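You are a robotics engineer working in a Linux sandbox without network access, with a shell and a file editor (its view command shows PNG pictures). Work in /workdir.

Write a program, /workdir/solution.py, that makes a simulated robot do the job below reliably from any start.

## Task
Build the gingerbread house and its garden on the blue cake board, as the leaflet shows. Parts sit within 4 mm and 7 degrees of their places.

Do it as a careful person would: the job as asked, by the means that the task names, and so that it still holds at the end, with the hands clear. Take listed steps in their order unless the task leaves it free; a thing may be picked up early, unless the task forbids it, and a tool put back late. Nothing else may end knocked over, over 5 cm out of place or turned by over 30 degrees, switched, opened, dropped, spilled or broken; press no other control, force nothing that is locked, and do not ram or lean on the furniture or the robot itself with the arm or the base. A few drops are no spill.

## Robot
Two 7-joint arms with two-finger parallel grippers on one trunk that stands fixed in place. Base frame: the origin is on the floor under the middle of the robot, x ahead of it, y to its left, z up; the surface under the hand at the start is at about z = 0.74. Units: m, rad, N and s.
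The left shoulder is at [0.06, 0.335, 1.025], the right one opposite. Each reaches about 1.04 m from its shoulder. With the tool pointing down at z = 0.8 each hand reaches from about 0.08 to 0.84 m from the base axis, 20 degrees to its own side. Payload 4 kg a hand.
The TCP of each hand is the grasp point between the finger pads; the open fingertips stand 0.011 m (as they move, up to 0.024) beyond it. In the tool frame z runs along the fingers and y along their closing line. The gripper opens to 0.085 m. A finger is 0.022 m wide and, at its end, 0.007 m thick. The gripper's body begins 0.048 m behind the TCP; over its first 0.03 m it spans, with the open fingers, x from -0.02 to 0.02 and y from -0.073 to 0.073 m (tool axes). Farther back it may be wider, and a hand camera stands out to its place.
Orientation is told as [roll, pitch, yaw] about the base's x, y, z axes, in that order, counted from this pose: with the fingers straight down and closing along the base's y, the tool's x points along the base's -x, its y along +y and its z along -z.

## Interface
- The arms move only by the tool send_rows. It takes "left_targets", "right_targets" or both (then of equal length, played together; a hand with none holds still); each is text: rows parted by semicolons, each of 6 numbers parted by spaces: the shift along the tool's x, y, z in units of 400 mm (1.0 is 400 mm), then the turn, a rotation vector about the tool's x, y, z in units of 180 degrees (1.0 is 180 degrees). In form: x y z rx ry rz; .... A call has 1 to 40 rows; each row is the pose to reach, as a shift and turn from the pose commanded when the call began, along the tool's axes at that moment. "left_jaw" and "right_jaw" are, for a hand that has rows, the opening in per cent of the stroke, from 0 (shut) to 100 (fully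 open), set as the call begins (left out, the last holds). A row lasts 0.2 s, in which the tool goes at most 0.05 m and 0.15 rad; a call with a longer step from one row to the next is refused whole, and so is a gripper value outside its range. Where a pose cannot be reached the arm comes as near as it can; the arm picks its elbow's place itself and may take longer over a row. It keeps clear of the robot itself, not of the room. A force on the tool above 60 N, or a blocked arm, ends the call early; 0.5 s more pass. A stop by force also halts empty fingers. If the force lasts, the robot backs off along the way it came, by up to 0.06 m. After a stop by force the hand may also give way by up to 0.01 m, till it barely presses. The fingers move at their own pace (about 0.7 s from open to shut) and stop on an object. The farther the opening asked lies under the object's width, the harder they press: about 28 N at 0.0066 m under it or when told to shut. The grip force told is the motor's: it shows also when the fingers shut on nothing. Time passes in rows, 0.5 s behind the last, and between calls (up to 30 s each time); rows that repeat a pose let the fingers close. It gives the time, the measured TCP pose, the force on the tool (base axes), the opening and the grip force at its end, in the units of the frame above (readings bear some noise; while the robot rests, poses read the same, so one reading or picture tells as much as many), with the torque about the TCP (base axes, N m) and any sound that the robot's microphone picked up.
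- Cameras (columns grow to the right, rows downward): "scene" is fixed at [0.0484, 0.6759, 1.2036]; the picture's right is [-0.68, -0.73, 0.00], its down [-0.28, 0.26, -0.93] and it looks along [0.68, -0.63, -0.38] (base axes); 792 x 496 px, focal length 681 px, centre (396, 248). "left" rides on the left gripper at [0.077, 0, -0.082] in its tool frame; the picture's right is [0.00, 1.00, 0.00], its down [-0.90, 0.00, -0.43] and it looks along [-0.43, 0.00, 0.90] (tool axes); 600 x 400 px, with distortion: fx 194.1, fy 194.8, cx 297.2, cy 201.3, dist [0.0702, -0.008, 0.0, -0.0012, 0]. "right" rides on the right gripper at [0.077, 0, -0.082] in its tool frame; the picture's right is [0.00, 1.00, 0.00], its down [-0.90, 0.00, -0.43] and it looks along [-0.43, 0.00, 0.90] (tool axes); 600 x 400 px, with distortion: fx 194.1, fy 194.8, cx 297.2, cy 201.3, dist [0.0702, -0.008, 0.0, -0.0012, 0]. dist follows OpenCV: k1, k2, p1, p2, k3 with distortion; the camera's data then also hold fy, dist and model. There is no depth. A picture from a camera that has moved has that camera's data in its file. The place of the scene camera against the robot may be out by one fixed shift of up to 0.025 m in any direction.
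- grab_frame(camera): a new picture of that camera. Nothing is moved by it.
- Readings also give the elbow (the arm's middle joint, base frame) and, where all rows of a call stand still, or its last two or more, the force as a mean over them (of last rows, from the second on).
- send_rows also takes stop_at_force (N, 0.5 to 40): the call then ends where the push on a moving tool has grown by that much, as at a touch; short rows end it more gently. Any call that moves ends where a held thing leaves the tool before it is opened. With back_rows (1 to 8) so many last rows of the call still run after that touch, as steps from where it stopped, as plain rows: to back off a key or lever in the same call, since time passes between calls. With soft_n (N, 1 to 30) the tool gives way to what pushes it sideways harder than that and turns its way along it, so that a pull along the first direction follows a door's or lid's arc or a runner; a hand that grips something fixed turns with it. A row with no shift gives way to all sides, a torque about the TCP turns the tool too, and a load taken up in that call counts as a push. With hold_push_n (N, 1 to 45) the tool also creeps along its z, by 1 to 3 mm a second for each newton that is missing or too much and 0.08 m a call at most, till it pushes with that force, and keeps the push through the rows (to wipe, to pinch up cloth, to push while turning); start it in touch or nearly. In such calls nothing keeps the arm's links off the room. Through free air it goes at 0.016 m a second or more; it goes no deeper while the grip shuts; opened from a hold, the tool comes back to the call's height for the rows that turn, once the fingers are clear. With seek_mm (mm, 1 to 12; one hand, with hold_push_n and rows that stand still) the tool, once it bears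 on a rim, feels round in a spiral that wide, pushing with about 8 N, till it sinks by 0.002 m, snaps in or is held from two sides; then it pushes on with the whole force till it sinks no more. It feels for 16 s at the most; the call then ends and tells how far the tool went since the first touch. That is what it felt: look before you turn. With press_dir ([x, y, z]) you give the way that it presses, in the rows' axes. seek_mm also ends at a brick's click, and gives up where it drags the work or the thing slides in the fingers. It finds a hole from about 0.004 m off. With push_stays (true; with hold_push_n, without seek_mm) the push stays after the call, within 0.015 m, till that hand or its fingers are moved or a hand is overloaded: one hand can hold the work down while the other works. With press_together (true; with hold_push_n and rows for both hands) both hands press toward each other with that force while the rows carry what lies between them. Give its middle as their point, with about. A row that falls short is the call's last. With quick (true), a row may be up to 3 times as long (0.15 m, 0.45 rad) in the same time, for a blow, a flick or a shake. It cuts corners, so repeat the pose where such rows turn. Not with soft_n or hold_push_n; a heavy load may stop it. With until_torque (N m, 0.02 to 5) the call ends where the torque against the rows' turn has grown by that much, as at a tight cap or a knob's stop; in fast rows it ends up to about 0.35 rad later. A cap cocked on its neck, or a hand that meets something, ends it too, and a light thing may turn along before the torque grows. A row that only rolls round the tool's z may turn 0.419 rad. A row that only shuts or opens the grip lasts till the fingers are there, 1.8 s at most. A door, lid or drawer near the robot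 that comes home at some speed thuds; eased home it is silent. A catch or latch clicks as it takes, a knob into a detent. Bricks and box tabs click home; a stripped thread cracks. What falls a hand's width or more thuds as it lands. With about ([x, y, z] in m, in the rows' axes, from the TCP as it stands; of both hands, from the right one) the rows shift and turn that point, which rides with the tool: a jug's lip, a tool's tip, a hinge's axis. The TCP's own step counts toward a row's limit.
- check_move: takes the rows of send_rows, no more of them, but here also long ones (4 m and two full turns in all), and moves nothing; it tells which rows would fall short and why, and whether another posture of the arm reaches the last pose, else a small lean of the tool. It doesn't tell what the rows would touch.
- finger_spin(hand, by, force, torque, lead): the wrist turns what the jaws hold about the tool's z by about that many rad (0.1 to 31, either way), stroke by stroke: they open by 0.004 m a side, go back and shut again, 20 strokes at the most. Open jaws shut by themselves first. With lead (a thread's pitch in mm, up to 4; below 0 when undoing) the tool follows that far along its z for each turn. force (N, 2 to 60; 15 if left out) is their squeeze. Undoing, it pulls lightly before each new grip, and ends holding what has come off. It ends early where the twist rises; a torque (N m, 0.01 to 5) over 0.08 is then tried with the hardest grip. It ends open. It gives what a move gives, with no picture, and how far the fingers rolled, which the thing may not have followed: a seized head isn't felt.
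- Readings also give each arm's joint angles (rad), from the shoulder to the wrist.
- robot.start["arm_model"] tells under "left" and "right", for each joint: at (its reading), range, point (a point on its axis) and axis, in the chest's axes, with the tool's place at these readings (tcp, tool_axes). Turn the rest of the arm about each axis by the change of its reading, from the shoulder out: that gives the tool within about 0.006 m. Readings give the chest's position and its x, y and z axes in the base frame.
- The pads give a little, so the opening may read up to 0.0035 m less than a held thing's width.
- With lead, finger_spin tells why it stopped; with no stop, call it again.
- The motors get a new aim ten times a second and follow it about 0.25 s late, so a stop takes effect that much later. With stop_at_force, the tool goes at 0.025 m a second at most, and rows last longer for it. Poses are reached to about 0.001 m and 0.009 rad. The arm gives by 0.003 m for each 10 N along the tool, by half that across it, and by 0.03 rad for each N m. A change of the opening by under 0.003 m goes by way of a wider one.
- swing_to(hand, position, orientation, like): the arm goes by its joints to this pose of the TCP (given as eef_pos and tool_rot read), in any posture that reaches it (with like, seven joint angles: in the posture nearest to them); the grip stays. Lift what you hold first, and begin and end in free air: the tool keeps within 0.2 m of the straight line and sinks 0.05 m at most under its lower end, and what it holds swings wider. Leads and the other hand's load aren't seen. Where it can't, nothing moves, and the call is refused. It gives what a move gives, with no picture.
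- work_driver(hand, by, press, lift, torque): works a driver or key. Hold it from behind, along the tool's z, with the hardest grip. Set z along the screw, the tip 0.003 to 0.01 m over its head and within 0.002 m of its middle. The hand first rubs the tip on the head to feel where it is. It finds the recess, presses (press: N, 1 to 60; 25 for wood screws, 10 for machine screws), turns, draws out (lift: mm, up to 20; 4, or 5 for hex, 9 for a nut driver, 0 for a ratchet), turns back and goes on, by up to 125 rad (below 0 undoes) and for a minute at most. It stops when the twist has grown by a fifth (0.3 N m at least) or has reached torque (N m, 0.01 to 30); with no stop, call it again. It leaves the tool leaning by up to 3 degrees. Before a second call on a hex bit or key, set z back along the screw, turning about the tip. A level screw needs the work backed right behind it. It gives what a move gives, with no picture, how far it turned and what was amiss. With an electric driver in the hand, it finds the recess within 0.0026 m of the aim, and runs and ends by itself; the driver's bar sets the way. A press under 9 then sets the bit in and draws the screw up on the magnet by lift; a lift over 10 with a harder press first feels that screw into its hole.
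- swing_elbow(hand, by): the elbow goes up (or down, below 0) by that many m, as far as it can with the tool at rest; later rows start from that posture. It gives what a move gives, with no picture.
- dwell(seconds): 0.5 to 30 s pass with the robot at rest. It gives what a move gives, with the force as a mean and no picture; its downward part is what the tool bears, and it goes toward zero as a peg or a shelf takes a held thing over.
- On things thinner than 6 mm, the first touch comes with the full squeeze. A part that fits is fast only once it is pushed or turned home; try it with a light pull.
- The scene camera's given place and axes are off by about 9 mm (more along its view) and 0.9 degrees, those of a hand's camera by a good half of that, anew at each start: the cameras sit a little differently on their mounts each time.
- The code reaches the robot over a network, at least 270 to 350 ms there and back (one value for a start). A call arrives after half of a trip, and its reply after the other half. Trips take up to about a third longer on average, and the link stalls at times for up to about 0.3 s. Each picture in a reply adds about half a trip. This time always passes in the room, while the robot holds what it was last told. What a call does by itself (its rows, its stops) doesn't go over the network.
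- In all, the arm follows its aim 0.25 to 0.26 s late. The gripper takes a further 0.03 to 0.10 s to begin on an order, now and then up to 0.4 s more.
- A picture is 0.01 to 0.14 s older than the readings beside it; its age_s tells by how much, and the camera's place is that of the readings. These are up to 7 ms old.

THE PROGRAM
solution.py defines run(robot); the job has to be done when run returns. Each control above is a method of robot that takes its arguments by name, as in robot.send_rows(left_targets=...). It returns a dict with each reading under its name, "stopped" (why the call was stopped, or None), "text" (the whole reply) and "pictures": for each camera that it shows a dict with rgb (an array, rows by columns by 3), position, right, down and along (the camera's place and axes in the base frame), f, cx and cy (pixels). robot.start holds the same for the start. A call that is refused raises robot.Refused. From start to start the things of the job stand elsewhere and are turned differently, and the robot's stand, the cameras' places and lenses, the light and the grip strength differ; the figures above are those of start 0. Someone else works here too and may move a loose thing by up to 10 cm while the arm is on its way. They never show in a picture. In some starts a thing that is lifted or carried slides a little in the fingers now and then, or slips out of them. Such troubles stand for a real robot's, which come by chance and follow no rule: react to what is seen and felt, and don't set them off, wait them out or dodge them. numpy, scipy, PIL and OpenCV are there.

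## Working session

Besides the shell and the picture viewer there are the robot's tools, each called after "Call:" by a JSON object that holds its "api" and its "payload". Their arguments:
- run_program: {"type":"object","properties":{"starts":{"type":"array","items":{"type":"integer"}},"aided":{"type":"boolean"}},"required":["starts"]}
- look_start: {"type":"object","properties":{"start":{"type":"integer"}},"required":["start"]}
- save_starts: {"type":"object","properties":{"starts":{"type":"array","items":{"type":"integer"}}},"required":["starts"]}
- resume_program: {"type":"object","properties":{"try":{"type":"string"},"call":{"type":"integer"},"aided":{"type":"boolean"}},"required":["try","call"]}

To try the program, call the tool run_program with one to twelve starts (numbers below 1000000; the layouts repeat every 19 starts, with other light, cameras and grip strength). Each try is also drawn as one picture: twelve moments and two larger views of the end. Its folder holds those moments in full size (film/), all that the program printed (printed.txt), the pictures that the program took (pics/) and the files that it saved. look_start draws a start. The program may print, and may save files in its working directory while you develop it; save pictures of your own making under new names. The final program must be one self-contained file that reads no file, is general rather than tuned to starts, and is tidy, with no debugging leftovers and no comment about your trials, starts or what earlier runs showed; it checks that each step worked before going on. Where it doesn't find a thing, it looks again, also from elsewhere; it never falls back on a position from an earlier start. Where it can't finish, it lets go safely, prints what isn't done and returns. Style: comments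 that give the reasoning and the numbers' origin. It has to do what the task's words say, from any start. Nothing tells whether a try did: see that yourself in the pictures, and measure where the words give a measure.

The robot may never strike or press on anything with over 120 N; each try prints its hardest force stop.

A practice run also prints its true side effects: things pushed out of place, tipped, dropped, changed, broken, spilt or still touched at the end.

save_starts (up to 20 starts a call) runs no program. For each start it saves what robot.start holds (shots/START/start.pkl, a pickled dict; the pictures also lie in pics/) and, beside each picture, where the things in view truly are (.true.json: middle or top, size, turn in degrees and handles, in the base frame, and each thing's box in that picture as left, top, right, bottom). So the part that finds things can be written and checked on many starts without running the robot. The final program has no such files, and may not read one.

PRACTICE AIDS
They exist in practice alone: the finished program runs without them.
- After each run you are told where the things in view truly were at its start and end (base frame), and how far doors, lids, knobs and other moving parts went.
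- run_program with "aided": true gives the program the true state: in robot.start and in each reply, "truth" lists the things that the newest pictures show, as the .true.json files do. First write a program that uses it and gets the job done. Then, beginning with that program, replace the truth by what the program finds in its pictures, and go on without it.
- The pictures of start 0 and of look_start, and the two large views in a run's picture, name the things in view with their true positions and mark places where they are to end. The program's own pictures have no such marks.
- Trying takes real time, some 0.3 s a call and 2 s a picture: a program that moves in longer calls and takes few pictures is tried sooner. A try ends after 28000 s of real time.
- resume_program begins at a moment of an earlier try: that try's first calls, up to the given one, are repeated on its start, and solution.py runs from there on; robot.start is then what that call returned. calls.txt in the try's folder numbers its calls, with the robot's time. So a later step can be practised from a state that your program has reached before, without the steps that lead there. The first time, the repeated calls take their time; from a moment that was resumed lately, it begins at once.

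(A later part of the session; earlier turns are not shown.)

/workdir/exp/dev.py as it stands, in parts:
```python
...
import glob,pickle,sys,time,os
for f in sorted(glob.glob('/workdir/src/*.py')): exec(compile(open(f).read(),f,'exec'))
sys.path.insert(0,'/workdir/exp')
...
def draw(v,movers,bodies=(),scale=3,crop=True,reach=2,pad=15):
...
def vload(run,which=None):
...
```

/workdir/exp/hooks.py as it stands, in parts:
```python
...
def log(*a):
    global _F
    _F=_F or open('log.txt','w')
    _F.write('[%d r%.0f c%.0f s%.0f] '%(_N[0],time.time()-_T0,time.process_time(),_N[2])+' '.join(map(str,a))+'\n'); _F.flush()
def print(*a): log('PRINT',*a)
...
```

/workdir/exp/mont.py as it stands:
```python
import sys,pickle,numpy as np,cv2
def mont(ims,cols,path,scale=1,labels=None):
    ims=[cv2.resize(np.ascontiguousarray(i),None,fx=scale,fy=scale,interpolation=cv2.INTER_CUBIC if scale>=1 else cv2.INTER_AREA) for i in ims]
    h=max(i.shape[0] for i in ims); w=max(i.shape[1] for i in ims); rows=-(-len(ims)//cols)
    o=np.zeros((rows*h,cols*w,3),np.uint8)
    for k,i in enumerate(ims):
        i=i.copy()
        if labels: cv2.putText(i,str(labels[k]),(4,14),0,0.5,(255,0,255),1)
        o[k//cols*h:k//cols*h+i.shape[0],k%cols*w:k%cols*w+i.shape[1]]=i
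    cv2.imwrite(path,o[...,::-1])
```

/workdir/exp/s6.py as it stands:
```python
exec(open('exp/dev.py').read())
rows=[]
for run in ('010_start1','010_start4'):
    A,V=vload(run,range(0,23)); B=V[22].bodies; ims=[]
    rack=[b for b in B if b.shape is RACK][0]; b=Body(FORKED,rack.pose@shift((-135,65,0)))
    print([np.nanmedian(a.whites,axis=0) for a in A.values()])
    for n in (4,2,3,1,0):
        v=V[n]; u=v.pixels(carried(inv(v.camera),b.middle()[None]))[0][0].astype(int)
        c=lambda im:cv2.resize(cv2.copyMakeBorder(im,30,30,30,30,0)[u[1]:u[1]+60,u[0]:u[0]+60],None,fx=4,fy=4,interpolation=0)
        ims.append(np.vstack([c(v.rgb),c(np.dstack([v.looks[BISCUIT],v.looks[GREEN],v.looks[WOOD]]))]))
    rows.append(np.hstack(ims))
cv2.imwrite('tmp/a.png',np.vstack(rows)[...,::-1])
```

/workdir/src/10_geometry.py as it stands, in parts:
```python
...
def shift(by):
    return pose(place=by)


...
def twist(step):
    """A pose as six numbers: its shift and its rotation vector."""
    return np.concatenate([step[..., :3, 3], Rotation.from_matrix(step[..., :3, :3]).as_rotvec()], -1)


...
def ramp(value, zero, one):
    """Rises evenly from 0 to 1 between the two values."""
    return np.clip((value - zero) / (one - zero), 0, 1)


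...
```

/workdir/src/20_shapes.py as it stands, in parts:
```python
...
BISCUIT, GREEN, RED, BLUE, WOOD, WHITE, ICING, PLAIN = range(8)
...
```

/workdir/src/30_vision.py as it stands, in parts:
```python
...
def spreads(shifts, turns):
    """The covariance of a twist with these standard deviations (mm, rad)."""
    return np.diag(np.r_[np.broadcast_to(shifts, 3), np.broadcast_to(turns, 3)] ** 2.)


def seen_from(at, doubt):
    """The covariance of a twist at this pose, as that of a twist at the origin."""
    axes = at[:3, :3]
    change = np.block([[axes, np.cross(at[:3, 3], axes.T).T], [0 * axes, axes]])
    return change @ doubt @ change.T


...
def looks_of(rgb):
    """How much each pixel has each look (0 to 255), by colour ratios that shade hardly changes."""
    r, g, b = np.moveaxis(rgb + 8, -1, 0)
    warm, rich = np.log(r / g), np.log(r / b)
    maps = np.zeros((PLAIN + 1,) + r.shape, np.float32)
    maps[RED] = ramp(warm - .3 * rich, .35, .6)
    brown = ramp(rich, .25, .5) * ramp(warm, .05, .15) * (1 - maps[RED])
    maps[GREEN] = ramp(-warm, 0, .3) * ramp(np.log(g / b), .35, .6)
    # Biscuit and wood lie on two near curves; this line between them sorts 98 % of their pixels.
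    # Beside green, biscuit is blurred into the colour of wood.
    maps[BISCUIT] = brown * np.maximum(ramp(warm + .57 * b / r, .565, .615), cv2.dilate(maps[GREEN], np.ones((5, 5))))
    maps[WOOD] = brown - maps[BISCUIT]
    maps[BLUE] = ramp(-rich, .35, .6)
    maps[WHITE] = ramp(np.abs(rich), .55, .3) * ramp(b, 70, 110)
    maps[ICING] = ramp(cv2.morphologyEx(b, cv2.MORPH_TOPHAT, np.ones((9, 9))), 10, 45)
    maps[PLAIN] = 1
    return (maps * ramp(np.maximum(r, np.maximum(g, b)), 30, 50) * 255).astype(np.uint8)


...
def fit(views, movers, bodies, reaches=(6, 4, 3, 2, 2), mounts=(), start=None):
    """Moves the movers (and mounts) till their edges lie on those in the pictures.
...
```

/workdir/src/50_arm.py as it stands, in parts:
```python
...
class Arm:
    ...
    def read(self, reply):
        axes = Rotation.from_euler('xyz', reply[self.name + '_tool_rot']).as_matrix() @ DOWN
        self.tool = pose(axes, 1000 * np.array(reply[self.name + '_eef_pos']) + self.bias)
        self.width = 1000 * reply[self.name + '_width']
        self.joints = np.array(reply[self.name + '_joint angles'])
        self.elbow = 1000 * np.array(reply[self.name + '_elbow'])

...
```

View /workdir/tmp/a.png

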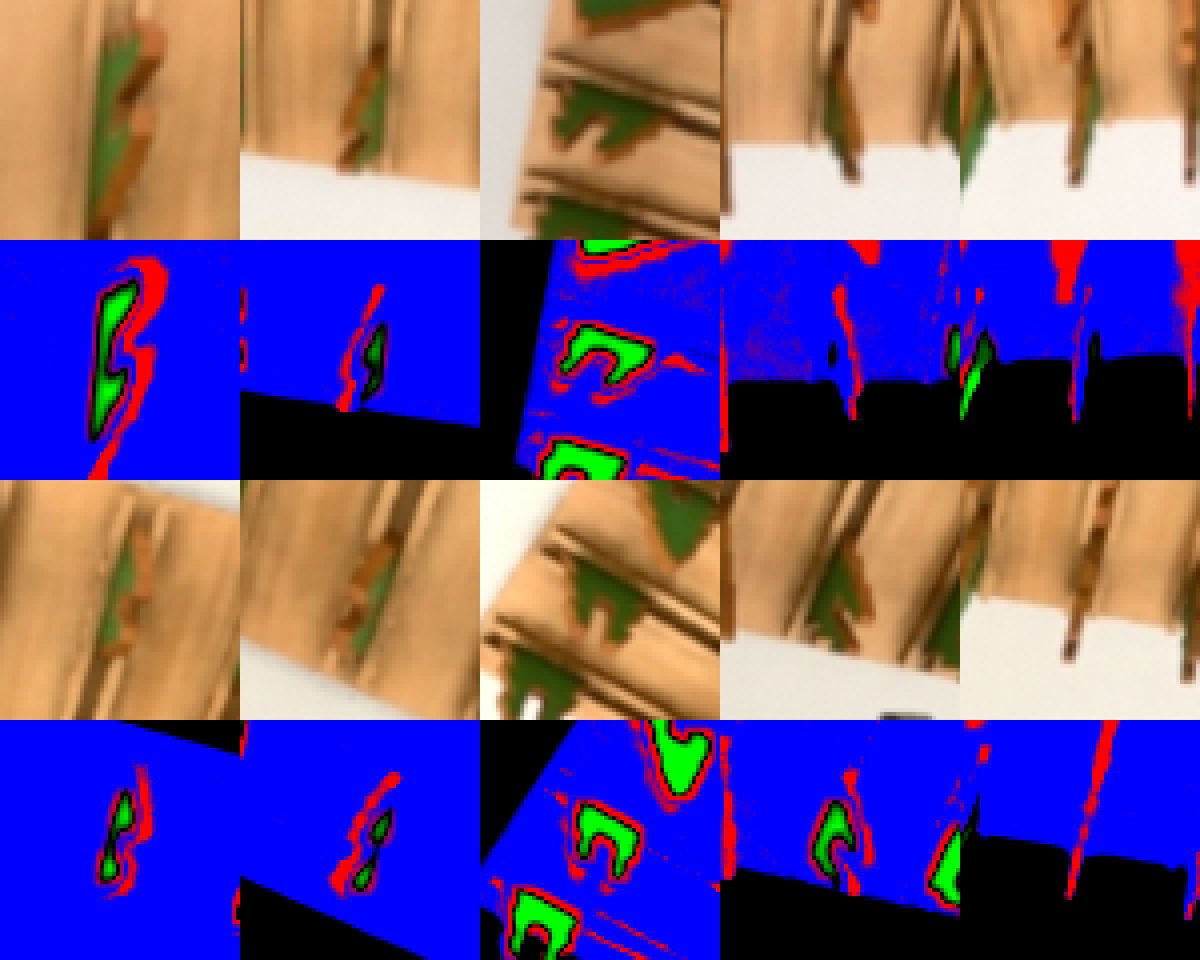

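```bash
cd /workdir && export OMP_NUM_THREADS=1 OPENBLAS_NUM_THREADS=1; cat > exp/ed.py <<'EOF'
def sub(f,a,b,n=1):
    f=[g for g in __import__('glob').glob('/workdir/src/*.py') if f in g][0] if '/' not in f else f
    s=open(f).read(); assert s.count(a)>=1,(f,a); open(f,'w').write(s.replace(a,b) if n==0 else s.replace(a,b,n))
def between(f,a,b,new):
    f=[g for g in __import__('glob').glob('/workdir/src/*.py') if f in g][0] if '/' not in f else f
    s=open(f).read(); i=s.index(a); j=s.index(b,i+1) if b else len(s); open(f,'w').write(s[:i]+new+s[j:])
EOF
python - <<'EOF'
exec(open('exp/ed.py').read())
sub('vision',"""    brown = ramp(rich, .25, .5) * ramp(warm, .05, .15) * (1 - maps[RED])
    maps[GREEN] = ramp(-warm, 0, .3) * ramp(np.log(g / b), .35, .6)
""","""    maps[GREEN] = ramp(warm, .18, -.05) * ramp(rich - warm, .35, .55)
    brown = ramp(rich, .25, .5) * ramp(warm, .05, .15) * (1 - maps[RED]) * (1 - maps[GREEN])
""")
EOF
python exp/s6.py; cat > exp/s7.py <<'EOF'
exec(open('exp/dev.py').read())
A,V=vload('010_start4',range(305,340)); ims=[]
for a,b in ((312,313),(319,320),(334,335)):
    B=V[a].bodies; L=[x for x in B if x.arm][0]; pads=inv(L.pose)@shift((0,0,14)); L.doubt=seen_from(pads, spreads((4, 1, 4), (.06, .12, .06)))
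    ims+=[cv2.resize(draw(V[n],[L],B,6,pad=25),(300,300)) for n in (a,b)]
    p=L.pose; print(fit([V[a],V[b]],[L],B),twist(inv(p)@L.pose))
    ims+=[cv2.resize(draw(V[n],[L],B,6,pad=25),(300,300)) for n in (a,b)]
cv2.imwrite('tmp/b.png',np.vstack([np.hstack(ims[i:i+4]) for i in (0,4,8)])[...,::-1])
for n in (321,322,323,326,328,339): print(n,[t for t in V[n].truth if 'lolli' in t['name']])
EOF
python exp/s7.py | cut -c1-420
```

```text
[array([1.  , 0.95, 0.91]), array([1.  , 0.95, 0.89])]
[array([1.  , 0.95, 0.9 ]), array([1.  , 0.96, 0.89])]
[(np.float64(172.0), np.float64(0.7034883720930233))] [-0.99  6.15  0.13  0.11  0.01 -0.01]
[(np.float64(186.0), np.float64(0.5591397849462365))] [-3.99  8.61  0.55  0.14  0.07 -0.01]
[(np.float64(161.0), np.float64(0.45962732919254656))] [ 7.29  0.08  0.39  0.   -0.16 -0.02]
321 [{'name': 'lollipop', 'centre': [0.497, 0.06, 0.784], 'size': [0.024, 0.024, 0.064], 'yaw': -4.0, 'tilt': 0, 'foot_top_z': [0.752, 0.816]}, {'name': 'lollipop', 'centre': [0.532, -0.096, 0.784], 'size': [0.024, 0.024, 0.064], 'yaw': -175.0, 'tilt': 0, 'foot_top_z': [0.752, 0.816]}]
322 [{'name': 'lollipop', 'centre': [0.497, 0.06, 0.784], 'size': [0.024, 0.024, 0.064], 'yaw': -4.0, 'tilt': 0, 'foot_top_z': [0.752, 0.816]}, {'name': 'lollipop', 'centre': [0.532, -0.096, 0.784], 'size': [0.024, 0.024, 0.064], 'yaw': -175.0, 'tilt': 0, 'foot_top_z': [0.752, 0.816]}]
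323 [{'name': 'lollipop', 'centre': [0.497, 0.06, 0.784], 'size': [0.024, 0.024, 0.064], 'yaw': -4.0, 'tilt': 0, 'foot_top_z': [0.752, 0.816]}, {'name': 'lollipop', 'centre': [0.532, -0.096, 0.784], 'size': [0.024, 0.024, 0.064], 'yaw': -175.0, 'tilt': 0, 'foot_top_z': [0.752, 0.816]}]
326 [{'name': 'lollipop', 'centre': [0.497, 0.06, 0.784], 'size': [0.024, 0.024, 0.064], 'yaw': -4.0, 'tilt': 0, 'foot_top_z': [0.752, 0.816]}, {'name': 'lollipop', 'centre': [0.532, -0.096, 0.784], 'size': [0.024, 0.024, 0.064], 'yaw': -175.0, 'tilt': 0, 'foot_top_z': [0.752, 0.816]}]
328 [{'name': 'lollipop', 'centre': [0.497, 0.06, 0.784], 'size': [0.024, 0.024, 0.064], 'yaw': -4.0, 'tilt': 0, 'foot_top_z': [0.752, 0.816]}, {'name': 'lollipop', 'centre': [0.532, -0.096, 0.784], 'size': [0.024, 0.024, 0.064], 'yaw': -175.0, 'tilt': 0, 'foot_top_z': [0.752, 0.816]}]
339 [{'name': 'lollipop', 'centre': [0.497, 0.06, 0.784], 'size': [0.024, 0.024, 0.064], 'yaw': -4.0, 'tilt': 0, 'foot_top_z': [0.752, 0.816]}, {'name': 'lollipop', 'centre': [0.534, -0.097, 0.826], 'size': [0.024, 0.024, 0.064], 'yaw': 28.0, 'tilt': 8, 'foot_top_z': [0.792, 0.86]}]
```

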